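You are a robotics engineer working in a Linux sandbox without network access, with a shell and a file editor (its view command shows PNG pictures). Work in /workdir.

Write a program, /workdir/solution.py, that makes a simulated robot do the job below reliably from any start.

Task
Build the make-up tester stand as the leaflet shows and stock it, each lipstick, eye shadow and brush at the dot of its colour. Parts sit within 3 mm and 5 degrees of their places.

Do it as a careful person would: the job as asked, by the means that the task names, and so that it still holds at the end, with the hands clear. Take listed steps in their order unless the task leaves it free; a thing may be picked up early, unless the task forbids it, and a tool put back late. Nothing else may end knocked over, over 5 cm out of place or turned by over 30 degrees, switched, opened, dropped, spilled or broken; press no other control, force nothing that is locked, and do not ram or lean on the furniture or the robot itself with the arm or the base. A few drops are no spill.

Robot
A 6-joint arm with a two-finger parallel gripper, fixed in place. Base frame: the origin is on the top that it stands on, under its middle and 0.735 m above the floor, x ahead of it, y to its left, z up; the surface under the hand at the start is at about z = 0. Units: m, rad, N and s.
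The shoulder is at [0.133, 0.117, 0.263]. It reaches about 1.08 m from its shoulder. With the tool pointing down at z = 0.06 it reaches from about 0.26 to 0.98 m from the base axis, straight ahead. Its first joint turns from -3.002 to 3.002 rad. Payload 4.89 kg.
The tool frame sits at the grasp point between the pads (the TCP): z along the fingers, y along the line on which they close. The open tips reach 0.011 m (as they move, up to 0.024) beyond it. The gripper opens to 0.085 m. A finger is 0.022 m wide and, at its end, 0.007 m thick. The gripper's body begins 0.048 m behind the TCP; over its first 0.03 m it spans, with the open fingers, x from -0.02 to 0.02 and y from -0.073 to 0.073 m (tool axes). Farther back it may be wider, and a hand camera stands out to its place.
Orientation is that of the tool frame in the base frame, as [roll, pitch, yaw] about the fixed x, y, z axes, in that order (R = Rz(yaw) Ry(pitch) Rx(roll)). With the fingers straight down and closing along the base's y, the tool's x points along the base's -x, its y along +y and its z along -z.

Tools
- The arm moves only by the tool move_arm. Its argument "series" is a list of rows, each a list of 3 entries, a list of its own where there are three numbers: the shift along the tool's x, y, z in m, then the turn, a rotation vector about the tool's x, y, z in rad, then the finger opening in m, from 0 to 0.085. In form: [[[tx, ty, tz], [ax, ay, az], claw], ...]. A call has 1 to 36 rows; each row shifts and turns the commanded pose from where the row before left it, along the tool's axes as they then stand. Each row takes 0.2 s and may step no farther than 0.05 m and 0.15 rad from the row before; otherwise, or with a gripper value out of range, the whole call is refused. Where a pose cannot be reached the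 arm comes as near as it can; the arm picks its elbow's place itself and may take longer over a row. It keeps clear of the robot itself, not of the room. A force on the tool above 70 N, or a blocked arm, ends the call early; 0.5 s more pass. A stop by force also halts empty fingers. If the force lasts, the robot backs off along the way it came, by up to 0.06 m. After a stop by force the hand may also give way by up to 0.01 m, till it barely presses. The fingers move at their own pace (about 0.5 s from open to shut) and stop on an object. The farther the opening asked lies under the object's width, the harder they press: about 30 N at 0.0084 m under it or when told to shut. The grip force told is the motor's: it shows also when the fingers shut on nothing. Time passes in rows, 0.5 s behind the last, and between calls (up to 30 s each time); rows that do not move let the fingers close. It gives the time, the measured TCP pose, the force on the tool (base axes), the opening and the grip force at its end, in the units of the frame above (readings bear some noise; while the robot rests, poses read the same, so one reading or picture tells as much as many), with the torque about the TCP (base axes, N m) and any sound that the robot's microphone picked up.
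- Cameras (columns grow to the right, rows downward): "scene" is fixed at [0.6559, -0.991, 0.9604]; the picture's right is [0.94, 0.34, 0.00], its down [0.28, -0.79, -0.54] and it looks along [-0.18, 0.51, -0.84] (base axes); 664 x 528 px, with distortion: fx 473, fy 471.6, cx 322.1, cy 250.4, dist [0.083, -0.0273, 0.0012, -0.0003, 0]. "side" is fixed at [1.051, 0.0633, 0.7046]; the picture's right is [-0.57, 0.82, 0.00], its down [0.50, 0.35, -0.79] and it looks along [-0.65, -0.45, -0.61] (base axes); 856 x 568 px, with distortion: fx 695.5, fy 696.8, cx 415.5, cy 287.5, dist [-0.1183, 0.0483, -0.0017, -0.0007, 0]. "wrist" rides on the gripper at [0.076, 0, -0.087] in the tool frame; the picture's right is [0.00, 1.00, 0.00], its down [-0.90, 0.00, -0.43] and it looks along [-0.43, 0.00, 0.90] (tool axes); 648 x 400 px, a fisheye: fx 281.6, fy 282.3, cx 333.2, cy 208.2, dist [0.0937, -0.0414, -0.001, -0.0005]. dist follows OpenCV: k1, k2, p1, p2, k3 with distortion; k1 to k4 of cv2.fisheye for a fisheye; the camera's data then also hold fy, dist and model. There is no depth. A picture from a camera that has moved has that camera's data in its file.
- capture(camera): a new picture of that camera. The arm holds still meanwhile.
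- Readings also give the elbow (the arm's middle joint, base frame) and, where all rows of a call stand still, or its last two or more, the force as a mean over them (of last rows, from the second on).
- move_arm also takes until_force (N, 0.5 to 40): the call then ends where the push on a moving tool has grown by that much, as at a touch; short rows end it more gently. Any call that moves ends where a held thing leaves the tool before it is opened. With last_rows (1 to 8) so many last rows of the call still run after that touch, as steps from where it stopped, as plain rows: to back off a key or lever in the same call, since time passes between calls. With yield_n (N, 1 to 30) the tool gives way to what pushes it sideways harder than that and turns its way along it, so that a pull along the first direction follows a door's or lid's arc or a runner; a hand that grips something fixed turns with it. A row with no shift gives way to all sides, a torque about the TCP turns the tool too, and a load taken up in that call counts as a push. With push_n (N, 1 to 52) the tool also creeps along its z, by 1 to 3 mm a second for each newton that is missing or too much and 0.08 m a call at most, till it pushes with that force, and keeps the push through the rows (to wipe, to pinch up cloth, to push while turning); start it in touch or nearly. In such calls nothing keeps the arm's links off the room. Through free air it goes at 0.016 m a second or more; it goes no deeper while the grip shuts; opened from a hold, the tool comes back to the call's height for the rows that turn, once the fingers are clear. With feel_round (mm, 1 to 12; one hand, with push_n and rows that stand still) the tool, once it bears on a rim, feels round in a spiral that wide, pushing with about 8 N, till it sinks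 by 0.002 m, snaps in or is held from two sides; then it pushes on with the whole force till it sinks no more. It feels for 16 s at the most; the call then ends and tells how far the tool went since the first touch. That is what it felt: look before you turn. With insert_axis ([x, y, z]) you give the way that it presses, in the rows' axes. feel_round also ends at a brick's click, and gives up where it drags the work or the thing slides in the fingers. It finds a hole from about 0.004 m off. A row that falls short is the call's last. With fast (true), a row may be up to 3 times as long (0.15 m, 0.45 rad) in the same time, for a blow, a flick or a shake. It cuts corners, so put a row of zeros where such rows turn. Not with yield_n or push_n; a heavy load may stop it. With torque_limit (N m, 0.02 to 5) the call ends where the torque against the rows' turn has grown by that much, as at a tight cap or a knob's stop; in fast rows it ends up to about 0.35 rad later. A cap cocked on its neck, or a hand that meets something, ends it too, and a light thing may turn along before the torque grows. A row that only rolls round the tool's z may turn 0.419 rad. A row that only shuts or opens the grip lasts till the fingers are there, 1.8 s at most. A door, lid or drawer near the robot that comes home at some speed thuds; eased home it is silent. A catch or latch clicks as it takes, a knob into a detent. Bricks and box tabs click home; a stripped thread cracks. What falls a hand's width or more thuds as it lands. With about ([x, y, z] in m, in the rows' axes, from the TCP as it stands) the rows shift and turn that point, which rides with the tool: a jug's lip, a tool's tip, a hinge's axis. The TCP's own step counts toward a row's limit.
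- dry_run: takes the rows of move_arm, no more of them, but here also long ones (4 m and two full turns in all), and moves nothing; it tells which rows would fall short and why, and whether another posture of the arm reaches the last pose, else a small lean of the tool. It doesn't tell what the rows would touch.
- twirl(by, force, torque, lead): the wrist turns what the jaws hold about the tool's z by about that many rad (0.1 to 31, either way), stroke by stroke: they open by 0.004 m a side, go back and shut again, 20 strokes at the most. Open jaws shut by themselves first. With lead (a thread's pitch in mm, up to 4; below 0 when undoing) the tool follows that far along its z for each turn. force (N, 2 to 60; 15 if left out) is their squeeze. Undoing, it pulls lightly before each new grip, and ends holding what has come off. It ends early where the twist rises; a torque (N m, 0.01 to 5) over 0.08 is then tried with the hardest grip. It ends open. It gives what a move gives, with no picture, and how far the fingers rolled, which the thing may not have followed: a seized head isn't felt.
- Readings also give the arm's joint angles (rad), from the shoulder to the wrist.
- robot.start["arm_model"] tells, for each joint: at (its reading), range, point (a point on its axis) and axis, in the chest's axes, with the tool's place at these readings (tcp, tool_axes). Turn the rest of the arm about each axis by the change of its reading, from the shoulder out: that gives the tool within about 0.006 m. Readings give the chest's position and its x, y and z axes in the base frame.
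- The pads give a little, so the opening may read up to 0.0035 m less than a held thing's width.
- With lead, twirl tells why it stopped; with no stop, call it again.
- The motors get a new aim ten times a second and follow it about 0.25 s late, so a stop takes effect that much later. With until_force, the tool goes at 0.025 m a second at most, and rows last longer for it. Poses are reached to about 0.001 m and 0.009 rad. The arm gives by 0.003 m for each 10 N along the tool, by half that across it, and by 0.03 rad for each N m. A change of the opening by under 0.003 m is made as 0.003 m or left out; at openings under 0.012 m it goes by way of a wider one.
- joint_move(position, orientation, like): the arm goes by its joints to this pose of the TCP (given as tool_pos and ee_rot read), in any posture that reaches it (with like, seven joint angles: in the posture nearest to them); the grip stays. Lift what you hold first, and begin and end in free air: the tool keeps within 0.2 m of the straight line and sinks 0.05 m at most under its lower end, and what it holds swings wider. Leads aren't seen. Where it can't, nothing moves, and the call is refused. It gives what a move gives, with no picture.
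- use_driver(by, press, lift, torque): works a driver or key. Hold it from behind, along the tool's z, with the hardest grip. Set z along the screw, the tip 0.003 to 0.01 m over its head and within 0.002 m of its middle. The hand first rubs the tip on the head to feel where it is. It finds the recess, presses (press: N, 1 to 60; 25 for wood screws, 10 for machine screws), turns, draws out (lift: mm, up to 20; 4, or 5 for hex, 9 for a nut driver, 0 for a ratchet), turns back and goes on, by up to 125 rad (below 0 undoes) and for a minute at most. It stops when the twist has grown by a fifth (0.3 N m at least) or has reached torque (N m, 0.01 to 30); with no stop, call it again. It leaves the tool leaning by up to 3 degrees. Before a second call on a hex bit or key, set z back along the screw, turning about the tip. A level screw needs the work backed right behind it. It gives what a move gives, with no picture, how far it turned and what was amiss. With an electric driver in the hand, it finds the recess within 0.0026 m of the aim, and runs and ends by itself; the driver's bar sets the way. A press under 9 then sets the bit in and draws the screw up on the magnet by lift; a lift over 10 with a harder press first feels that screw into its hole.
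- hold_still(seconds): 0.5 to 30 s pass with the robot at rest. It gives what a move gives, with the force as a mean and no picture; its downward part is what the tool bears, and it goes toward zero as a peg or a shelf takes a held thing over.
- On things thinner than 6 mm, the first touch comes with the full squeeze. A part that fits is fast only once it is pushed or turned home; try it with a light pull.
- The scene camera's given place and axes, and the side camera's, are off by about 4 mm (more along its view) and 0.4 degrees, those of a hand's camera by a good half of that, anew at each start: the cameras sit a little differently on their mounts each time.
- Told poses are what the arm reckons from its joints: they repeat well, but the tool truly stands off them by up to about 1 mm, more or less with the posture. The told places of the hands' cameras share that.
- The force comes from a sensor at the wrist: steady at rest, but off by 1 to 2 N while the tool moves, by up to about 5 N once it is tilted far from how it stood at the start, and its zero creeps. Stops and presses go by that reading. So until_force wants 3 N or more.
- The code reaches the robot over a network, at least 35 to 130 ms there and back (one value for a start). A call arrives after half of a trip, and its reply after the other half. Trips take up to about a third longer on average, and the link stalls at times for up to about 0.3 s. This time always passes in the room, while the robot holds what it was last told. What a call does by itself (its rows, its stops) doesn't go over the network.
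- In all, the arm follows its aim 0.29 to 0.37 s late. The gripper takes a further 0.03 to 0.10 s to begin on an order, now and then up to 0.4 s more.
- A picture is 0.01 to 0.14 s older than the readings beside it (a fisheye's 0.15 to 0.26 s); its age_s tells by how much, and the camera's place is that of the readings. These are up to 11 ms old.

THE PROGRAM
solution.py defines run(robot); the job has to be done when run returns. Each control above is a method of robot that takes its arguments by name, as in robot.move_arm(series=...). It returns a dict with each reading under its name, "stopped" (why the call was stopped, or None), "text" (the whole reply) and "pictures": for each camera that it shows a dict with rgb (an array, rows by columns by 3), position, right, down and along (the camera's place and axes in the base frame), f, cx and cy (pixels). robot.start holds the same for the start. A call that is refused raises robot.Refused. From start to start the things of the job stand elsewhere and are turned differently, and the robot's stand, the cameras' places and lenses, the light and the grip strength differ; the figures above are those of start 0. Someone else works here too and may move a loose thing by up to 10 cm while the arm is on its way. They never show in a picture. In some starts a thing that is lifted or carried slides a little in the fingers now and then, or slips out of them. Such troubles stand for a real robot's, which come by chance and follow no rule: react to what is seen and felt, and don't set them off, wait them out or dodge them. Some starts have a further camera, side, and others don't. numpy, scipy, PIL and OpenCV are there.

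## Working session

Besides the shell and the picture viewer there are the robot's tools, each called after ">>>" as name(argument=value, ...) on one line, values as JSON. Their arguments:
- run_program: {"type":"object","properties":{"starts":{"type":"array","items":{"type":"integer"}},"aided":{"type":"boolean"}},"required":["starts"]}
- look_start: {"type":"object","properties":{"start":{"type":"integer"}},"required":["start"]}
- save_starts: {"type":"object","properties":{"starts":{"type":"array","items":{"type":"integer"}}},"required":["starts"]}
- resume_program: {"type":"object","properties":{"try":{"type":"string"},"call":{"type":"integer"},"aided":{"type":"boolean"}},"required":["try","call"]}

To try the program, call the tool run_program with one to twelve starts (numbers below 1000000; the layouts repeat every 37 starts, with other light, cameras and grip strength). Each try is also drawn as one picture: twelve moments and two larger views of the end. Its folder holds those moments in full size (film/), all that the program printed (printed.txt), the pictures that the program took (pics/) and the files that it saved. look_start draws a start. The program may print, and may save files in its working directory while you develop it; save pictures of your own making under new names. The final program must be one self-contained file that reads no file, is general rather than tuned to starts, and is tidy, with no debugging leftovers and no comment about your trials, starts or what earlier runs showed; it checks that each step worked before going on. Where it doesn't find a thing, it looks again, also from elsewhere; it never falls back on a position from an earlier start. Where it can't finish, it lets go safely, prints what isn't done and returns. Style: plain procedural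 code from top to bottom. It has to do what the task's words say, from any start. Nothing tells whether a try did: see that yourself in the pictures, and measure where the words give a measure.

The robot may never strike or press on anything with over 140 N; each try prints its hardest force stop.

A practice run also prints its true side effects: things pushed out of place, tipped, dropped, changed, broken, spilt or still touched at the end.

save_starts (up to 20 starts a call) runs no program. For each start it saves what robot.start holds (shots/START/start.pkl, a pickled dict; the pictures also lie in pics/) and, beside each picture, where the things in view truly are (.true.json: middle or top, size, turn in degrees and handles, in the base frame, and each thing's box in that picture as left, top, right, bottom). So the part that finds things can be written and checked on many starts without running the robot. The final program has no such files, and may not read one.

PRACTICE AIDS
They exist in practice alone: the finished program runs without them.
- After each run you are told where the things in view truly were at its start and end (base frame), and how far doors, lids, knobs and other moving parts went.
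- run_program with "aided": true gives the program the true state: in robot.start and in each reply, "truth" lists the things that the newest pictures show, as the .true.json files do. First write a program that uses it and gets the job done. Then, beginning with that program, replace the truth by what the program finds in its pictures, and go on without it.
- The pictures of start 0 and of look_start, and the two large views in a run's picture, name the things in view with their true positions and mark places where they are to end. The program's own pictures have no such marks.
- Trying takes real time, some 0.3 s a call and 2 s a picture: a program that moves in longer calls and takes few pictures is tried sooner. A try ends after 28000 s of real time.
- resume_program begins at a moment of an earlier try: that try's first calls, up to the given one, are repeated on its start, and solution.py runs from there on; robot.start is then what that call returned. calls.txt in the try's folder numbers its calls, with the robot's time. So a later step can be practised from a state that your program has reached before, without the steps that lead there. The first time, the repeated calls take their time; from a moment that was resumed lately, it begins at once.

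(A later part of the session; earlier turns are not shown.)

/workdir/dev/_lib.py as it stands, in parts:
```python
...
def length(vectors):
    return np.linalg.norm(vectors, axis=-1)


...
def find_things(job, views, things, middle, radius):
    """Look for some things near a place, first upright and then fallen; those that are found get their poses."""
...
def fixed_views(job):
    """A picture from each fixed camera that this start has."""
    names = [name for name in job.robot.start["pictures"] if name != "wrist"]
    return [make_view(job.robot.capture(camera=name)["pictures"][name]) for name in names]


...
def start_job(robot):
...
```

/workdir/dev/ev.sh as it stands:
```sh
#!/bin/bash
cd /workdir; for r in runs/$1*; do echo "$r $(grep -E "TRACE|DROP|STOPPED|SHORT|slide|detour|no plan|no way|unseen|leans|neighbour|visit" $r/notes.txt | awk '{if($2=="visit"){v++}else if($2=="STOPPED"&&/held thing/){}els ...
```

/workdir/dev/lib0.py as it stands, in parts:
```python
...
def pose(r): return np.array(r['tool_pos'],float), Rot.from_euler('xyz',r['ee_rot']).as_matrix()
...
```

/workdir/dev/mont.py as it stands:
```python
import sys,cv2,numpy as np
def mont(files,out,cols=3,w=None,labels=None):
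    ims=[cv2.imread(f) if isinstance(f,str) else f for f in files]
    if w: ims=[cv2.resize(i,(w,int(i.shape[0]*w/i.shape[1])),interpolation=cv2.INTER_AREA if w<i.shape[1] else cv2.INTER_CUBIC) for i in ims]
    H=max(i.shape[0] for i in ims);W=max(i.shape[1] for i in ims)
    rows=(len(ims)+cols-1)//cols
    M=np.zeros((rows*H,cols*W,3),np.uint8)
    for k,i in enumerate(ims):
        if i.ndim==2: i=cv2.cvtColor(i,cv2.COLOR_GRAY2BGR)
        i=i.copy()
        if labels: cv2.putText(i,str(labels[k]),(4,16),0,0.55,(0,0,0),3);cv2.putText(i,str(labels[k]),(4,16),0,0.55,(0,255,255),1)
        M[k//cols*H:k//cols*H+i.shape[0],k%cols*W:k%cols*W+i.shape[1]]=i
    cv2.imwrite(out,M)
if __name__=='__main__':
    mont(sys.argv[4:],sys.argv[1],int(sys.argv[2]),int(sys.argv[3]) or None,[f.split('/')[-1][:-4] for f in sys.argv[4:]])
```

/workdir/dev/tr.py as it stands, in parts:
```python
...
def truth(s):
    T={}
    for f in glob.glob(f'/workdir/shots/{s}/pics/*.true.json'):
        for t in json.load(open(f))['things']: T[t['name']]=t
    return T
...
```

>>> save_starts(starts=[580,581,582,583,584,585,586,587,588,589,590,591,592,593,594,595,596,597,598,599])

```text
shots/580: start.pkl, pics/000_scene.true.json, pics/000_wrist.true.json, pics/000_side.true.json
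shots/581: start.pkl, pics/000_scene.true.json, pics/000_wrist.true.json, pics/000_side.true.json
shots/582: start.pkl, pics/000_scene.true.json, pics/000_wrist.true.json, pics/000_side.true.json
shots/583: start.pkl, pics/000_scene.true.json, pics/000_wrist.true.json, pics/000_side.true.json
shots/584: start.pkl, pics/000_scene.true.json, pics/000_wrist.true.json, pics/000_side.true.json
shots/585: start.pkl, pics/000_scene.true.json, pics/000_wrist.true.json, pics/000_side.true.json
shots/586: start.pkl, pics/000_scene.true.json, pics/000_wrist.true.json, pics/000_side.true.json
shots/587: start.pkl, pics/000_scene.true.json, pics/000_wrist.true.json, pics/000_side.true.json
shots/588: start.pkl, pics/000_scene.true.json, pics/000_wrist.true.json, pics/000_side.true.json
shots/589: start.pkl, pics/000_scene.true.json, pics/000_wrist.true.json, pics/000_side.true.json
shots/590: start.pkl, pics/000_scene.true.json, pics/000_wrist.true.json, pics/000_side.true.json
shots/591: start.pkl, pics/000_scene.true.json, pics/000_wrist.true.json, pics/000_side.true.json
shots/592: start.pkl, pics/000_scene.true.json, pics/000_wrist.true.json, pics/000_side.true.json
shots/593: start.pkl, pics/000_scene.true.json, pics/000_wrist.true.json, pics/000_side.true.json
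shots/594: start.pkl, pics/000_scene.true.json, pics/000_wrist.true.json, pics/000_side.true.json
shots/595: start.pkl, pics/000_scene.true.json, pics/000_wrist.true.json, pics/000_side.true.json
shots/596: start.pkl, pics/000_scene.true.json, pics/000_wrist.true.json, pics/000_side.true.json
shots/597: start.pkl, pics/000_scene.true.json, pics/000_wrist.true.json, pics/000_side.true.json
shots/598: start.pkl, pics/000_scene.true.json, pics/000_wrist.true.json, pics/000_side.true.json
shots/599: start.pkl, pics/000_scene.true.json, pics/000_wrist.true.json, pics/000_side.true.json
```

```bash
cd /workdir/dev; cat > ex6.py <<'E'
from data import *
import multiprocessing as mp
cv2.setNumThreads(1)
def one(s):
    S=start(s); im=S['pictures']['wrist']['rgb'].astype(np.float32); top=im.max(2)
    g=im.mean(2); hp=g-cv2.GaussianBlur(g,(0,0),2); lit=(top>100)&(top<248)
    noise=np.median(np.abs(hp[lit]))*1.48
    gr=np.hypot(cv2.Sobel(g,-1,1,0),cv2.Sobel(g,-1,0,1))/8; sharp=np.percentile(gr,99.7)/np.percentile(g,70)
    w=im[(g>np.percentile(g,55))&(top<250)]; c=np.median(w,0) if len(w) else np.ones(3)
    class R:
        start=S
        def capture(s,camera): return {'pictures':{camera:S['pictures'][camera]}}
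    job=start_job(R()); T=truth(s); res=[]
    for t in (job.leaflet,job.base):
        for v in fixed_views(job):
            find_things(job,[v],[t],(.4,0),.95)
            if t.pose is not None: break
    b=T.get('tester stand base'); m=np.array(b.get('middle') or b.get('centre'))
    err=None if job.base.pose is None else round(1000*length((job.base.pose[:3,3]-m)[:2]))
    return s,(top>250).sum()/(top>100).sum(),np.median(g[top>12]),noise,sharp,np.log(c[0]/c[2]),np.log(c[1]**2/c[0]/c[2])/2,job.leaflet.pose is not None,err
if __name__=='__main__':
    ss=[s for s in range(500,600) if s!=506]
    with mp.Pool(2) as p: R=p.map(one,ss)
    pickle.dump(R,open('/tmp/ex6.pkl','wb'))
    for k,n in enumerate(['burnt','median','noise','sharp','warm','green'],1):
        r=sorted(R,key=lambda x:x[k]); print(n,[(x[0],round(float(x[k]),2)) for x in r[:4]],[(x[0],round(float(x[k]),2)) for x in r[-6:]])
    print('leaflet missed',[x[0] for x in R if not x[7]],'base',[(x[0],x[8]) for x in R if x[8] is None or x[8]>15])
E
export OMP_NUM_THREADS=1 OPENBLAS_NUM_THREADS=1; time python3 ex6.py
```

```text
burnt [(501, 0.0), (504, 0.0), (512, 0.0), (521, 0.0)] [(528, 0.71), (550, 0.72), (569, 0.73), (509, 0.75), (544, 0.76), (554, 0.82)]
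median [(573, 163.33), (557, 168.33), (589, 170.0), (578, 172.67)] [(505, 237.67), (513, 239.0), (556, 244.33), (528, 248.0), (544, 252.0), (554, 253.0)]
noise [(510, 1.29), (501, 1.33), (581, 1.4), (598, 1.41)] [(514, 5.6), (530, 5.83), (556, 7.46), (528, 7.68), (544, 9.26), (554, 11.35)]
sharp [(572, 0.25), (595, 0.25), (538, 0.25), (554, 0.26)] [(567, 0.41), (593, 0.41), (502, 0.41), (500, 0.43), (503, 0.44), (585, 0.46)]
warm [(560, -0.05), (516, -0.04), (538, -0.02), (571, -0.01)] [(543, 0.14), (577, 0.14), (503, 0.16), (563, 0.17), (525, 0.18), (586, 0.18)]
green [(523, -0.03), (571, -0.0), (530, -0.0), (541, -0.0)] [(573, 0.06), (574, 0.06), (503, 0.09), (569, 0.09), (525, 0.1), (518, 0.11)]
leaflet missed [] base [(510, 19), (512, 23), (524, 18), (539, 18)]
real	1m18.032s
user	2m2.741s
sys	0m4.598s
```

>>> run_program(starts=[121,369,554,544,528,569,573,572,586,560,585,530])

```text
start 121: the program ran to its end; ended at 1087 s after 497 calls; force stops 0; side effects: none; picture: runs/037_start121/film.png
truly, at the start (base frame, m): tester stand base middle [0.575, 0.067, 0.012], turned 38.0 degrees; lipstick riser middle [0.419, -0.254, 0.018], turned 42.0 degrees; beige lipstick middle [0.734, 0.279, 0.04], turned -21.0 degrees; pink lipstick middle [0.695, 0.375, 0.036], turned -80.0 degrees; orange lipstick middle [0.771, 0.347, 0.04], turned -50.0 degrees; red lipstick middle [0.638, 0.274, 0.04], turned -166.0 degrees; purple lipstick middle [0.73, 0.218, 0.04], turned -94.0 degrees; brown lipstick middle [0.673, 0.46, 0.036], turned -69.0 degrees; blue eye shadow middle [0.914, 0.233, 0.013], turned 3.0 degrees; teal eye shadow middle [0.749, 0.168, 0.013], turned -145.0 degrees; green eye shadow middle [0.88, 0.308, 0.013], turned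 45.0 degrees; yellow eye shadow middle [0.84, 0.154, 0.013], turned 13.0 degrees; grey eye shadow middle [0.842, 0.252, 0.013], turned -87.0 degrees; bronzer brush middle [0.377, -0.126, 0.071], turned 42.0 degrees; blush brush middle [0.414, -0.092, 0.067], turned 42.0 degrees; eye brush middle [0.34, -0.16, 0.062], turned 42.0 degrees
truly, at the end (base frame, m): tester stand base middle [0.575, 0.067, 0.012], turned 38.0 degrees; lipstick riser middle [0.553, 0.06, 0.031], turned 38.0 degrees; beige lipstick middle [0.488, 0.009, 0.066], turned -28.0 degrees; pink lipstick middle [0.514, 0.03, 0.066], turned -42.0 degrees; orange lipstick middle [0.54, 0.05, 0.066], turned -12.0 degrees; red lipstick middle [0.566, 0.071, 0.066], turned -129.0 degrees; purple lipstick middle [0.592, 0.091, 0.066], turned -57.0 degrees; brown lipstick middle [0.618, 0.111, 0.066], turned -31.0 degrees; blue eye shadow middle [0.53, -0.04, 0.026], turned 86.0 degrees; teal eye shadow middle [0.569, -0.009, 0.026], turned 179.0 degrees; green eye shadow middle [0.61, 0.023, 0.026], turned 179.0 degrees; yellow eye shadow middle [0.65, 0.054, 0.026], turned -24.0 degrees; grey eye shadow middle [0.69, 0.086, 0.026], turned -49.0 degrees; bronzer brush middle [0.624, 0.183, 0.072], turned 125.0 degrees; blush brush middle [0.646, 0.155, 0.068], turned 80.0 degrees; eye brush middle [0.668, 0.126, 0.063], turned -22.0 degrees
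The stand is built and stocked.

start 369: the program ran to its end; ended at 1026 s after 472 calls; force stops 0; side effects: none; picture: runs/037_start369/film.png
truly, at the start (base frame, m): tester stand base middle [0.55, -0.053, 0.012], turned 38.0 degrees; lipstick riser middle [0.35, -0.309, 0.018], turned 51.0 degrees; beige lipstick middle [0.707, 0.226, 0.04], turned 45.0 degrees; pink lipstick middle [0.682, 0.284, 0.04], turned 14.0 degrees; orange lipstick middle [0.757, 0.249, 0.04], turned -28.0 degrees; red lipstick middle [0.582, 0.221, 0.04], turned -31.0 degrees; purple lipstick middle [0.676, 0.209, 0.04], turned -71.0 degrees; brown lipstick middle [0.751, 0.366, 0.04], turned -3.0 degrees; blue eye shadow middle [0.849, 0.169, 0.013], turned -49.0 degrees; teal eye shadow middle [0.664, 0.111, 0.013], turned 139.0 degrees; green eye shadow middle [0.832, 0.267, 0.013], turned 145.0 degrees; yellow eye shadow middle [0.766, 0.111, 0.013], turned 45.0 degrees; grey eye shadow middle [0.753, 0.18, 0.013], turned 45.0 degrees; bronzer brush middle [0.289, -0.189, 0.071], turned 51.0 degrees; blush brush middle [0.32, -0.15, 0.067], turned 51.0 degrees; eye brush middle [0.257, -0.227, 0.062], turned 51.0 degrees
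truly, at the end (base frame, m): tester stand base middle [0.55, -0.053, 0.012], turned 38.0 degrees; lipstick riser middle [0.527, -0.06, 0.031], turned 38.0 degrees; beige lipstick middle [0.461, -0.111, 0.066], turned 23.0 degrees; pink lipstick middle [0.487, -0.09, 0.066], turned 52.0 degrees; orange lipstick middle [0.513, -0.07, 0.066], turned 11.0 degrees; red lipstick middle [0.539, -0.05, 0.066], turned 7.0 degrees; purple lipstick middle [0.565, -0.029, 0.066], turned -33.0 degrees; brown lipstick middle [0.591, -0.009, 0.066], turned -85.0 degrees; blue eye shadow middle [0.504, -0.16, 0.026], turned 34.0 degrees; teal eye shadow middle [0.543, -0.128, 0.026], turned 88.0 degrees; green eye shadow middle [0.584, -0.097, 0.026], turned 93.0 degrees; yellow eye shadow middle [0.625, -0.066, 0.026], turned 37.0 degrees; grey eye shadow middle [0.665, -0.034, 0.026], turned 83.0 degrees; bronzer brush middle [0.598, 0.064, 0.072], turned 149.0 degrees; blush brush middle [0.62, 0.035, 0.068], turned 44.0 degrees; eye brush middle [0.642, 0.007, 0.063], turned 74.0 degrees
The stand is built and stocked.

start 554: the program ran to its end; ended at 1005 s after 464 calls; force stops 0; side effects: none; picture: runs/037_start554/film.png
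truly, at the start (base frame, m): tester stand base middle [0.55, -0.053, 0.012], turned 38.0 degrees; lipstick riser middle [0.35, -0.309, 0.018], turned 51.0 degrees; beige lipstick middle [0.707, 0.226, 0.04], turned 45.0 degrees; pink lipstick middle [0.682, 0.284, 0.04], turned 14.0 degrees; orange lipstick middle [0.757, 0.249, 0.04], turned -28.0 degrees; red lipstick middle [0.582, 0.221, 0.04], turned -31.0 degrees; purple lipstick middle [0.676, 0.209, 0.04], turned -71.0 degrees; brown lipstick middle [0.751, 0.366, 0.04], turned -3.0 degrees; blue eye shadow middle [0.849, 0.169, 0.013], turned -49.0 degrees; teal eye shadow middle [0.664, 0.111, 0.013], turned 139.0 degrees; green eye shadow middle [0.832, 0.267, 0.013], turned 145.0 degrees; yellow eye shadow middle [0.766, 0.111, 0.013], turned 45.0 degrees; grey eye shadow middle [0.753, 0.18, 0.013], turned 45.0 degrees; bronzer brush middle [0.289, -0.189, 0.071], turned 51.0 degrees; blush brush middle [0.32, -0.15, 0.067], turned 51.0 degrees; eye brush middle [0.257, -0.227, 0.062], turned 51.0 degrees
truly, at the end (base frame, m): tester stand base middle [0.55, -0.053, 0.012], turned 38.0 degrees; lipstick riser middle [0.527, -0.061, 0.031], turned 38.0 degrees; beige lipstick middle [0.463, -0.112, 0.066], turned 23.0 degrees; pink lipstick middle [0.488, -0.091, 0.066], turned 52.0 degrees; orange lipstick middle [0.514, -0.071, 0.066], turned 10.0 degrees; red lipstick middle [0.54, -0.051, 0.066], turned 7.0 degrees; purple lipstick middle [0.566, -0.03, 0.066], turned -33.0 degrees; brown lipstick middle [0.592, -0.009, 0.066], turned 34.0 degrees; blue eye shadow middle [0.504, -0.159, 0.026], turned 34.0 degrees; teal eye shadow middle [0.544, -0.129, 0.026], turned 87.0 degrees; green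 eye shadow middle [0.584, -0.097, 0.026], turned 93.0 degrees; yellow eye shadow middle [0.624, -0.065, 0.026], turned 38.0 degrees; grey eye shadow middle [0.665, -0.034, 0.026], turned 83.0 degrees; bronzer brush middle [0.598, 0.065, 0.072], turned 163.0 degrees; blush brush middle [0.62, 0.035, 0.068], turned 44.0 degrees; eye brush middle [0.643, 0.007, 0.063], turned 74.0 degrees
The stand is built and stocked.

start 544: the program ran to its end; ended at 995 s after 478 calls; force stops 0; side effects: none; picture: runs/037_start544/film.png
truly, at the start (base frame, m): tester stand base middle [0.425, -0.432, 0.012], turned 179.0 degrees; lipstick riser middle [0.466, -0.752, 0.018], turned -92.0 degrees; beige lipstick middle [0.336, -0.157, 0.04], turned -79.0 degrees; pink lipstick middle [0.285, -0.14, 0.04], turned 90.0 degrees; orange lipstick middle [0.346, -0.09, 0.04], turned 101.0 degrees; red lipstick middle [0.225, -0.209, 0.036], turned -89.0 degrees; purple lipstick middle [0.311, -0.236, 0.04], turned 124.0 degrees; brown lipstick middle [0.225, -0.092, 0.036], turned 47.0 degrees; blue eye shadow middle [0.484, -0.12, 0.013], turned 81.0 degrees; teal eye shadow middle [0.405, -0.22, 0.013], turned 90.0 degrees; green eye shadow middle [0.402, -0.017, 0.013], turned 53.0 degrees; yellow eye shadow middle [0.467, -0.2, 0.013], turned 177.0 degrees; grey eye shadow middle [0.405, -0.14, 0.013], turned 90.0 degrees; bronzer brush middle [0.325, -0.701, 0.071], turned 93.0 degrees; blush brush middle [0.323, -0.651, 0.067], turned 93.0 degrees; eye brush middle [0.328, -0.751, 0.062], turned 93.0 degrees
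truly, at the end (base frame, m): tester stand base middle [0.425, -0.432, 0.012], turned 179.0 degrees; lipstick riser middle [0.447, -0.441, 0.031], turned 179.0 degrees; beige lipstick middle [0.529, -0.441, 0.066], turned -35.0 degrees; pink lipstick middle [0.496, -0.441, 0.066], turned -45.0 degrees; orange lipstick middle [0.464, -0.441, 0.066], turned 100.0 degrees; red lipstick middle [0.43, -0.44, 0.066], turned -58.0 degrees; purple lipstick middle [0.397, -0.441, 0.066], turned 139.0 degrees; brown lipstick middle [0.364, -0.44, 0.066], turned 77.0 degrees; blue eye shadow middle [0.527, -0.377, 0.026], turned 5.0 degrees; teal eye shadow middle [0.477, -0.377, 0.026], turned 44.0 degrees; green eye shadow middle [0.425, -0.376, 0.026], turned 173.0 degrees; yellow eye shadow middle [0.375, -0.376, 0.026], turned -49.0 degrees; grey eye shadow middle [0.324, -0.375, 0.026], turned 59.0 degrees; bronzer brush middle [0.314, -0.492, 0.072], turned 123.0 degrees; blush brush middle [0.315, -0.457, 0.068], turned -72.0 degrees; eye brush middle [0.316, -0.421, 0.063], turned 32.0 degrees
The stand is built and stocked.

start 528: the program ran to its end; ended at 1006 s after 458 calls; force stops 0; side effects: none; picture: runs/037_start528/film.png
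truly, at the start (base frame, m): tester stand base middle [0.575, 0.067, 0.012], turned 38.0 degrees; lipstick riser middle [0.419, -0.254, 0.018], turned 42.0 degrees; beige lipstick middle [0.734, 0.279, 0.04], turned -21.0 degrees; pink lipstick middle [0.695, 0.375, 0.036], turned -80.0 degrees; orange lipstick middle [0.771, 0.347, 0.04], turned -50.0 degrees; red lipstick middle [0.638, 0.275, 0.04], turned -166.0 degrees; purple lipstick middle [0.73, 0.218, 0.04], turned -94.0 degrees; brown lipstick middle [0.673, 0.46, 0.036], turned -69.0 degrees; blue eye shadow middle [0.914, 0.233, 0.013], turned 3.0 degrees; teal eye shadow middle [0.749, 0.168, 0.013], turned -145.0 degrees; green eye shadow middle [0.88, 0.308, 0.013], turned 45.0 degrees; yellow eye shadow middle [0.84, 0.154, 0.013], turned 13.0 degrees; grey eye shadow middle [0.842, 0.253, 0.013], turned -87.0 degrees; bronzer brush middle [0.377, -0.126, 0.071], turned 42.0 degrees; blush brush middle [0.414, -0.092, 0.067], turned 42.0 degrees; eye brush middle [0.34, -0.159, 0.062], turned 42.0 degrees
truly, at the end (base frame, m): tester stand base middle [0.575, 0.067, 0.012], turned 38.0 degrees; lipstick riser middle [0.553, 0.059, 0.031], turned 38.0 degrees; beige lipstick middle [0.488, 0.008, 0.066], turned -13.0 degrees; pink lipstick middle [0.514, 0.029, 0.066], turned -42.0 degrees; orange lipstick middle [0.541, 0.049, 0.066], turned -12.0 degrees; red lipstick middle [0.566, 0.069, 0.066], turned -129.0 degrees; purple lipstick middle [0.593, 0.09, 0.066], turned -57.0 degrees; brown lipstick middle [0.619, 0.109, 0.066], turned -61.0 degrees; blue eye shadow middle [0.529, -0.041, 0.026], turned 86.0 degrees; teal eye shadow middle [0.569, -0.009, 0.026], turned 180.0 degrees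; green eye shadow middle [0.609, 0.023, 0.026], turned -7.0 degrees; yellow eye shadow middle [0.65, 0.054, 0.026], turned 6.0 degrees; grey eye shadow middle [0.691, 0.086, 0.026], turned -48.0 degrees; bronzer brush middle [0.624, 0.183, 0.072], turned 126.0 degrees; blush brush middle [0.646, 0.155, 0.068], turned 81.0 degrees; eye brush middle [0.668, 0.126, 0.063], turned -10.0 degrees
The stand is built and stocked.

start 569: the program ran to its end; ended at 893 s after 412 calls; force stops 0; side effects: none; picture: runs/037_start569/film.png
truly, at the start (base frame, m): tester stand base middle [0.377, -0.45, 0.012], turned -33.0 degrees; lipstick riser middle [0.471, -0.78, 0.018], turned -96.0 degrees; beige lipstick middle [0.34, -0.14, 0.04], turned 90.0 degrees; pink lipstick middle [0.283, -0.122, 0.04], turned 16.0 degrees; orange lipstick middle [0.34, -0.07, 0.04], turned 90.0 degrees; red lipstick middle [0.254, -0.237, 0.04], turned 143.0 degrees; purple lipstick middle [0.319, -0.21, 0.04], turned -57.0 degrees; brown lipstick middle [0.262, -0.082, 0.04], turned -48.0 degrees; blue eye shadow middle [0.463, -0.1, 0.013], turned 90.0 degrees; teal eye shadow middle [0.385, -0.258, 0.013], turned 91.0 degrees; green eye shadow middle [0.405, -0.06, 0.013], turned 90.0 degrees; yellow eye shadow middle [0.454, -0.237, 0.013], turned -5.0 degrees; grey eye shadow middle [0.388, -0.178, 0.013], turned -58.0 degrees; bronzer brush middle [0.345, -0.754, 0.071], turned 85.0 degrees; blush brush middle [0.35, -0.704, 0.067], turned 85.0 degrees; eye brush middle [0.341, -0.803, 0.062], turned 85.0 degrees
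truly, at the end (base frame, m): tester stand base middle [0.377, -0.45, 0.012], turned -33.0 degrees; lipstick riser middle [0.362, -0.431, 0.031], turned -33.0 degrees; beige lipstick middle [0.293, -0.386, 0.066], turned 27.0 degrees; pink lipstick middle [0.321, -0.404, 0.066], turned 28.0 degrees; orange lipstick middle [0.348, -0.422, 0.066], turned 87.0 degrees; red lipstick middle [0.376, -0.441, 0.066], turned 140.0 degrees; purple lipstick middle [0.404, -0.458, 0.066], turned -90.0 degrees; brown lipstick middle [0.432, -0.477, 0.066], turned -35.0 degrees; blue eye shadow middle [0.261, -0.442, 0.026], turned -138.0 degrees; teal eye shadow middle [0.304, -0.47, 0.026], turned -166.0 degrees; green eye shadow middle [0.347, -0.497, 0.026], turned 43.0 degrees; yellow eye shadow middle [0.389, -0.525, 0.026], turned -83.0 degrees; grey eye shadow middle [0.432, -0.552, 0.026], turned -91.0 degrees; bronzer brush middle [0.503, -0.458, 0.072], turned 82.0 degrees; blush brush middle [0.483, -0.488, 0.068], turned -8.0 degrees; eye brush middle [0.463, -0.518, 0.063], turned -84.0 degrees
The stand is built and stocked.

start 573: the program ran to its end; ended at 966 s after 459 calls; force stops 0; side effects: none; picture: runs/037_start573/film.png
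truly, at the start (base frame, m): tester stand base middle [0.53, -0.034, 0.012], turned 38.0 degrees; lipstick riser middle [0.337, -0.343, 0.018], turned 38.0 degrees; beige lipstick middle [0.712, 0.252, 0.04], turned -42.0 degrees; pink lipstick middle [0.668, 0.265, 0.04], turned 45.0 degrees; orange lipstick middle [0.757, 0.276, 0.04], turned 45.0 degrees; red lipstick middle [0.609, 0.285, 0.036], turned 16.0 degrees; purple lipstick middle [0.637, 0.135, 0.04], turned 165.0 degrees; brown lipstick middle [0.738, 0.355, 0.04], turned -149.0 degrees; blue eye shadow middle [0.832, 0.175, 0.013], turned 134.0 degrees; teal eye shadow middle [0.697, 0.124, 0.013], turned 45.0 degrees; green eye shadow middle [0.824, 0.269, 0.013], turned 169.0 degrees; yellow eye shadow middle [0.8, 0.11, 0.013], turned 21.0 degrees; grey eye shadow middle [0.757, 0.217, 0.013], turned -34.0 degrees; bronzer brush middle [0.305, -0.212, 0.071], turned 38.0 degrees; blush brush middle [0.345, -0.182, 0.067], turned 38.0 degrees; eye brush middle [0.266, -0.243, 0.062], turned 38.0 degrees
truly, at the end (base frame, m): tester stand base middle [0.53, -0.034, 0.012], turned 38.0 degrees; lipstick riser middle [0.508, -0.041, 0.031], turned 37.0 degrees; beige lipstick middle [0.442, -0.091, 0.066], turned -4.0 degrees; pink lipstick middle [0.468, -0.071, 0.066], turned 82.0 degrees; orange lipstick middle [0.494, -0.051, 0.066], turned 82.0 degrees; red lipstick middle [0.521, -0.031, 0.066], turned 53.0 degrees; purple lipstick middle [0.547, -0.01, 0.066], turned -157.0 degrees; brown lipstick middle [0.573, 0.009, 0.066], turned -111.0 degrees; blue eye shadow middle [0.484, -0.14, 0.026], turned -143.0 degrees; teal eye shadow middle [0.523, -0.11, 0.026], turned 3.0 degrees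; green eye shadow middle [0.564, -0.077, 0.026], turned 117.0 degrees; yellow eye shadow middle [0.604, -0.047, 0.026], turned 6.0 degrees; grey eye shadow middle [0.645, -0.016, 0.026], turned 4.0 degrees; bronzer brush middle [0.58, 0.083, 0.072], turned 150.0 degrees; blush brush middle [0.601, 0.054, 0.068], turned 60.0 degrees; eye brush middle [0.623, 0.025, 0.063], turned 75.0 degrees
The stand is built and stocked.

start 572: the program ran to its end; ended at 973 s after 447 calls; force stops 0; side effects: none; picture: runs/037_start572/film.png
truly, at the start (base frame, m): tester stand base middle [0.538, -0.043, 0.012], turned 37.0 degrees; lipstick riser middle [0.376, -0.286, 0.018], turned 43.0 degrees; beige lipstick middle [0.689, 0.197, 0.04], turned 110.0 degrees; pink lipstick middle [0.648, 0.285, 0.04], turned 133.0 degrees; orange lipstick middle [0.757, 0.276, 0.04], turned 45.0 degrees; red lipstick middle [0.619, 0.216, 0.04], turned 45.0 degrees; purple lipstick middle [0.664, 0.152, 0.04], turned 75.0 degrees; brown lipstick middle [0.767, 0.326, 0.04], turned 68.0 degrees; blue eye shadow middle [0.822, 0.168, 0.013], turned 45.0 degrees; teal eye shadow middle [0.697, 0.124, 0.013], turned 45.0 degrees; green eye shadow middle [0.81, 0.237, 0.013], turned 45.0 degrees; yellow eye shadow middle [0.75, 0.094, 0.013], turned 64.0 degrees; grey eye shadow middle [0.753, 0.18, 0.013], turned 45.0 degrees; bronzer brush middle [0.314, -0.193, 0.071], turned 41.0 degrees; blush brush middle [0.352, -0.16, 0.067], turned 41.0 degrees; eye brush middle [0.276, -0.225, 0.062], turned 41.0 degrees
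truly, at the end (base frame, m): tester stand base middle [0.538, -0.044, 0.012], turned 37.0 degrees; lipstick riser middle [0.516, -0.051, 0.031], turned 37.0 degrees; beige lipstick middle [0.45, -0.1, 0.066], turned 132.0 degrees; pink lipstick middle [0.477, -0.081, 0.066], turned 170.0 degrees; orange lipstick middle [0.503, -0.061, 0.066], turned 47.0 degrees; red lipstick middle [0.53, -0.04, 0.066], turned 89.0 degrees; purple lipstick middle [0.556, -0.021, 0.066], turned 172.0 degrees; brown lipstick middle [0.582, 0.0, 0.066], turned 48.0 degrees; blue eye shadow middle [0.491, -0.15, 0.026], turned 127.0 degrees; teal eye shadow middle [0.531, -0.119, 0.026], turned -8.0 degrees; green eye shadow middle [0.572, -0.089, 0.026], turned -8.0 degrees; yellow eye shadow middle [0.613, -0.058, 0.026], turned 55.0 degrees; grey eye shadow middle [0.653, -0.026, 0.026], turned 87.0 degrees; bronzer brush middle [0.588, 0.073, 0.072], turned 134.0 degrees; blush brush middle [0.61, 0.043, 0.068], turned 73.0 degrees; eye brush middle [0.632, 0.014, 0.063], turned 18.0 degrees
The stand is built and stocked.

start 586: the program ran to its end; ended at 847 s after 419 calls; force stops 0; side effects: none; picture: runs/037_start586/film.png
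truly, at the start (base frame, m): tester stand base middle [0.344, -0.442, 0.012], turned 87.0 degrees; lipstick riser middle [0.524, -0.622, 0.014], turned -75.0 degrees; beige lipstick middle [0.363, -0.125, 0.04], turned 78.0 degrees; pink lipstick middle [0.285, -0.14, 0.04], turned 90.0 degrees; orange lipstick middle [0.34, -0.07, 0.04], turned 90.0 degrees; red lipstick middle [0.275, -0.189, 0.04], turned -156.0 degrees; purple lipstick middle [0.341, -0.158, 0.04], turned 5.0 degrees; brown lipstick middle [0.26, -0.081, 0.04], turned -170.0 degrees; blue eye shadow middle [0.463, -0.1, 0.013], turned 90.0 degrees; teal eye shadow middle [0.41, -0.257, 0.013], turned -175.0 degrees; green eye shadow middle [0.405, -0.06, 0.013], turned 90.0 degrees; yellow eye shadow middle [0.463, -0.18, 0.013], turned 90.0 degrees; grey eye shadow middle [0.405, -0.14, 0.013], turned 90.0 degrees; bronzer brush middle [0.329, -0.704, 0.071], turned 87.0 degrees; blush brush middle [0.331, -0.655, 0.067], turned 87.0 degrees; eye brush middle [0.326, -0.754, 0.062], turned 87.0 degrees
truly, at the end (base frame, m): tester stand base middle [0.344, -0.442, 0.012], turned 87.0 degrees; lipstick riser middle [0.335, -0.464, 0.031], turned -93.0 degrees; beige lipstick middle [0.331, -0.547, 0.066], turned 0.0 degrees; pink lipstick middle [0.332, -0.514, 0.066], turned 147.0 degrees; orange lipstick middle [0.334, -0.481, 0.066], turned 161.0 degrees; red lipstick middle [0.336, -0.448, 0.066], turned 171.0 degrees; purple lipstick middle [0.338, -0.415, 0.066], turned -88.0 degrees; brown lipstick middle [0.34, -0.382, 0.066], turned 126.0 degrees; blue eye shadow middle [0.394, -0.546, 0.026], turned 50.0 degrees; teal eye shadow middle [0.397, -0.496, 0.026], turned -132.0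 degrees; green eye shadow middle [0.399, -0.445, 0.026], turned 132.0 degrees; yellow eye shadow middle [0.402, -0.394, 0.026], turned 121.0 degrees; grey eye shadow middle [0.404, -0.343, 0.026], turned 147.0 degrees; bronzer brush middle [0.288, -0.33, 0.072], turned 115.0 degrees; blush brush middle [0.323, -0.331, 0.068], turned 85.0 degrees; eye brush middle [0.36, -0.332, 0.063], turned 55.0 degrees
The stand is built and stocked.

start 560: the program ran to its end; ended at 927 s after 442 calls; force stops 0; side effects: none; picture: runs/037_start560/film.png
truly, at the start (base frame, m): tester stand base middle [0.49, -0.393, 0.012], turned 97.0 degrees; lipstick riser middle [0.139, -0.451, 0.018], turned -5.0 degrees; beige lipstick middle [0.779, -0.32, 0.04], turned 146.0 degrees; pink lipstick middle [0.707, -0.268, 0.04], turned 26.0 degrees; orange lipstick middle [0.83, -0.34, 0.04], turned 0.0 degrees; red lipstick middle [0.705, -0.226, 0.036], turned -156.0 degrees; purple lipstick middle [0.681, -0.307, 0.04], turned -95.0 degrees; brown lipstick middle [0.815, -0.268, 0.04], turned 3.0 degrees; blue eye shadow middle [0.82, -0.476, 0.013], turned -35.0 degrees; teal eye shadow middle [0.68, -0.405, 0.013], turned 0.0 degrees; green eye shadow middle [0.866, -0.397, 0.013], turned 148.0 degrees; yellow eye shadow middle [0.72, -0.463, 0.013], turned 0.0 degrees; grey eye shadow middle [0.76, -0.405, 0.013], turned 0.0 degrees; bronzer brush middle [0.206, -0.334, 0.071], turned -5.0 degrees; blush brush middle [0.255, -0.339, 0.067], turned -5.0 degrees; eye brush middle [0.156, -0.329, 0.062], turned -5.0 degrees
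truly, at the end (base frame, m): tester stand base middle [0.49, -0.393, 0.012], turned 97.0 degrees; lipstick riser middle [0.485, -0.416, 0.031], turned 97.0 degrees; beige lipstick middle [0.495, -0.498, 0.066], turned 62.0 degrees; pink lipstick middle [0.49, -0.466, 0.066], turned 63.0 degrees; orange lipstick middle [0.487, -0.432, 0.066], turned 37.0 degrees; red lipstick middle [0.482, -0.4, 0.066], turned -104.0 degrees; purple lipstick middle [0.478, -0.367, 0.066], turned -43.0 degrees; brown lipstick middle [0.474, -0.334, 0.066], turned 85.0 degrees; blue eye shadow middle [0.558, -0.487, 0.026], turned -103.0 degrees; teal eye shadow middle [0.552, -0.437, 0.026], turned 22.0 degrees; green eye shadow middle [0.545, -0.386, 0.026], turned 65.0 degrees; yellow eye shadow middle [0.539, -0.336, 0.026], turned 37.0 degrees; grey eye shadow middle [0.533, -0.285, 0.026], turned 67.0 degrees; bronzer brush middle [0.415, -0.292, 0.072], turned -133.0 degrees; blush brush middle [0.451, -0.287, 0.068], turned 17.0 degrees; eye brush middle [0.486, -0.282, 0.063], turned 47.0 degrees
The stand is built and stocked.

start 585: the program ran to its end; ended at 984 s after 491 calls; force stops 0; side effects: none; picture: runs/037_start585/film.png
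truly, at the start (base frame, m): tester stand base middle [0.551, -0.047, 0.012], turned 123.0 degrees; lipstick riser middle [0.356, -0.3, 0.018], turned 51.0 degrees; beige lipstick middle [0.678, 0.188, 0.04], turned -128.0 degrees; pink lipstick middle [0.673, 0.284, 0.04], turned -23.0 degrees; orange lipstick middle [0.748, 0.28, 0.04], turned 49.0 degrees; red lipstick middle [0.591, 0.231, 0.04], turned -102.0 degrees; purple lipstick middle [0.619, 0.136, 0.04], turned 4.0 degrees; brown lipstick middle [0.723, 0.314, 0.04], turned 168.0 degrees; blue eye shadow middle [0.821, 0.177, 0.013], turned 49.0 degrees; teal eye shadow middle [0.722, 0.128, 0.013], turned -32.0 degrees; green eye shadow middle [0.804, 0.245, 0.013], turned 49.0 degrees; yellow eye shadow middle [0.785, 0.11, 0.013], turned 100.0 degrees; grey eye shadow middle [0.748, 0.208, 0.013], turned 75.0 degrees; bronzer brush middle [0.295, -0.18, 0.071], turned 51.0 degrees; blush brush middle [0.326, -0.141, 0.067], turned 51.0 degrees; eye brush middle [0.263, -0.22, 0.062], turned 51.0 degrees
truly, at the end (base frame, m): tester stand base middle [0.551, -0.047, 0.012], turned 123.0 degrees; lipstick riser middle [0.556, -0.071, 0.031], turned 123.0 degrees; beige lipstick middle [0.601, -0.139, 0.066], turned 116.0 degrees; pink lipstick middle [0.583, -0.113, 0.066], turned -79.0 degrees; orange lipstick middle [0.565, -0.085, 0.066], turned 67.0 degrees; red lipstick middle [0.547, -0.057, 0.066], turned -158.0 degrees; purple lipstick middle [0.529, -0.03, 0.066], turned -53.0 degrees; brown lipstick middle [0.51, -0.002, 0.066], turned 112.0 degrees; blue eye shadow middle [0.654, -0.102, 0.026], turned -97.0 degrees; teal eye shadow middle [0.626, -0.06, 0.026], turned 18.0 degrees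; green eye shadow middle [0.598, -0.017, 0.026], turned 23.0 degrees; yellow eye shadow middle [0.569, 0.026, 0.026], turned 148.0 degrees; grey eye shadow middle [0.542, 0.069, 0.026], turned 108.0 degrees; bronzer brush middle [0.439, 0.011, 0.072], turned 160.0 degrees; blush brush middle [0.469, 0.03, 0.068], turned -141.0 degrees; eye brush middle [0.499, 0.051, 0.063], turned 114.0 degrees
The stand is built and stocked.

start 530: the program ran to its end; ended at 898 s after 447 calls; force stops 0; side effects: none; picture: runs/037_start530/film.png
truly, at the start (base frame, m): tester stand base middle [0.423, -0.445, 0.012], turned 85.0 degrees; lipstick riser middle [0.478, -0.754, 0.018], turned 98.0 degrees; beige lipstick middle [0.327, -0.191, 0.04], turned -1.0 degrees; pink lipstick middle [0.228, -0.137, 0.036], turned -139.0 degrees; orange lipstick middle [0.34, -0.07, 0.04], turned 90.0 degrees; red lipstick middle [0.23, -0.269, 0.036], turned 163.0 degrees; purple lipstick middle [0.309, -0.27, 0.04], turned -2.0 degrees; brown lipstick middle [0.271, -0.043, 0.04], turned -148.0 degrees; blue eye shadow middle [0.463, -0.1, 0.013], turned 90.0 degrees; teal eye shadow middle [0.36, -0.255, 0.013], turned 12.0 degrees; green eye shadow middle [0.405, -0.042, 0.013], turned -126.0 degrees; yellow eye shadow middle [0.465, -0.17, 0.013], turned 127.0 degrees; grey eye shadow middle [0.405, -0.14, 0.013], turned 90.0 degrees; bronzer brush middle [0.348, -0.716, 0.071], turned 98.0 degrees; blush brush middle [0.342, -0.667, 0.067], turned 98.0 degrees; eye brush middle [0.355, -0.766, 0.062], turned 98.0 degrees
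truly, at the end (base frame, m): tester stand base middle [0.423, -0.445, 0.012], turned 85.0 degrees; lipstick riser middle [0.414, -0.467, 0.031], turned 85.0 degrees; beige lipstick middle [0.407, -0.549, 0.066], turned -111.0 degrees; pink lipstick middle [0.41, -0.516, 0.066], turned 167.0 degrees; orange lipstick middle [0.412, -0.482, 0.066], turned -103.0 degrees; red lipstick middle [0.415, -0.45, 0.066], turned -81.0 degrees; purple lipstick middle [0.418, -0.417, 0.066], turned 96.0 degrees; brown lipstick middle [0.421, -0.385, 0.066], turned -62.0 degrees; blue eye shadow middle [0.471, -0.551, 0.026], turned 9.0 degrees; teal eye shadow middle [0.475, -0.501, 0.026], turned 52.0 degrees; green eye shadow middle [0.479, -0.45, 0.026], turned -101.0 degrees; yellow eye shadow middle [0.484, -0.399, 0.026], turned 165.0 degrees; grey eye shadow middle [0.488, -0.348, 0.026], turned -5.0 degrees; bronzer brush middle [0.37, -0.33, 0.072], turned -177.0 degrees; blush brush middle [0.407, -0.333, 0.068], turned 94.0 degrees; eye brush middle [0.443, -0.336, 0.063], turned 3.0 degrees
The stand is built and stocked.
```

```bash
cd /workdir; dev/ev.sh 037 | tail -60; ls tries 2>/dev/null | tail -5; ls
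```

```text
runs/037_start121 | 703.6 DROP right  | 1008.7 slide 0.6821  | 1020.9 slide 0.6566  visits 5
runs/037_start369 | 463.4 SHORT (np.float64(0.0033195609474343094),  | 989.0 SHORT (np.float64(0.003553881138102176),  visits 6
runs/037_start528 | 843.2 slide 0.0891  visits 3
runs/037_start530 | 228.9 DROP orange  | 371.5 slide 4.3149  | 420.4 slide 1.1002  visits 3
runs/037_start544 | 278.3 slide 2.7975  | 369.1 slide 1.5902  | 380.4 slide 1.465  visits 4
runs/037_start554 | 796.8 slide 1.0539  visits 2
runs/037_start560 visits 3
runs/037_start569 visits 2
runs/037_start572 | 393.8 slide 2.5152  visits 2
runs/037_start573 | 442.8 DROP teal  visits 3
runs/037_start585 | 149.4 slide 1.7398  | 380.9 slide 3.277  | 641.2 slide 23.3577  | 723.8 DROP header  visits 3
runs/037_start586 visits 3
dev
pics
runs
shots
solution.py
src
start0
v
```

```bash
cd /workdir/dev; python3 fin.py 037; ls v | head
```

```text
037_start121 19 [('left post', 1.6, 0.2, 0.71), ('header', 1.0, 0.3, 0.43)]
037_start369 19 [('pink lipstick', 1.6, 0.2, 0.69), ('orange lipstick', 1.8, 0.1, 0.63)]
037_start528 19 []
037_start530 19 [('orange lipstick', 1.8, 0.3, 0.59), ('purple lipstick', 1.7, 0.3, 0.55)]
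037_start544 19 [('pink lipstick', 1.7, 0.0, 0.59)]
037_start554 19 [('grey eye shadow', 1.7, 0.1, 0.5)]
037_start560 19 []
037_start569 19 []
037_start572 19 [('blue eye shadow', 1.6, 0.1, 0.78)]
037_start573 19 []
037_start585 19 []
037_start586 19 [('mirror', 1.6, 0.2, 0.72)]ls: cannot access 'v': No such file or directory
```

```bash
cd /workdir; python3 dev/final.py; wc -l solution.py; ls v | head; python3 -c "import ast;ast.parse(open('solution.py').read())"; grep -n "open(\|pickle\|note(" solution.py
```

```text
unused ['run'] 2085 lines
2085 solution.py
a.png
b.png
```

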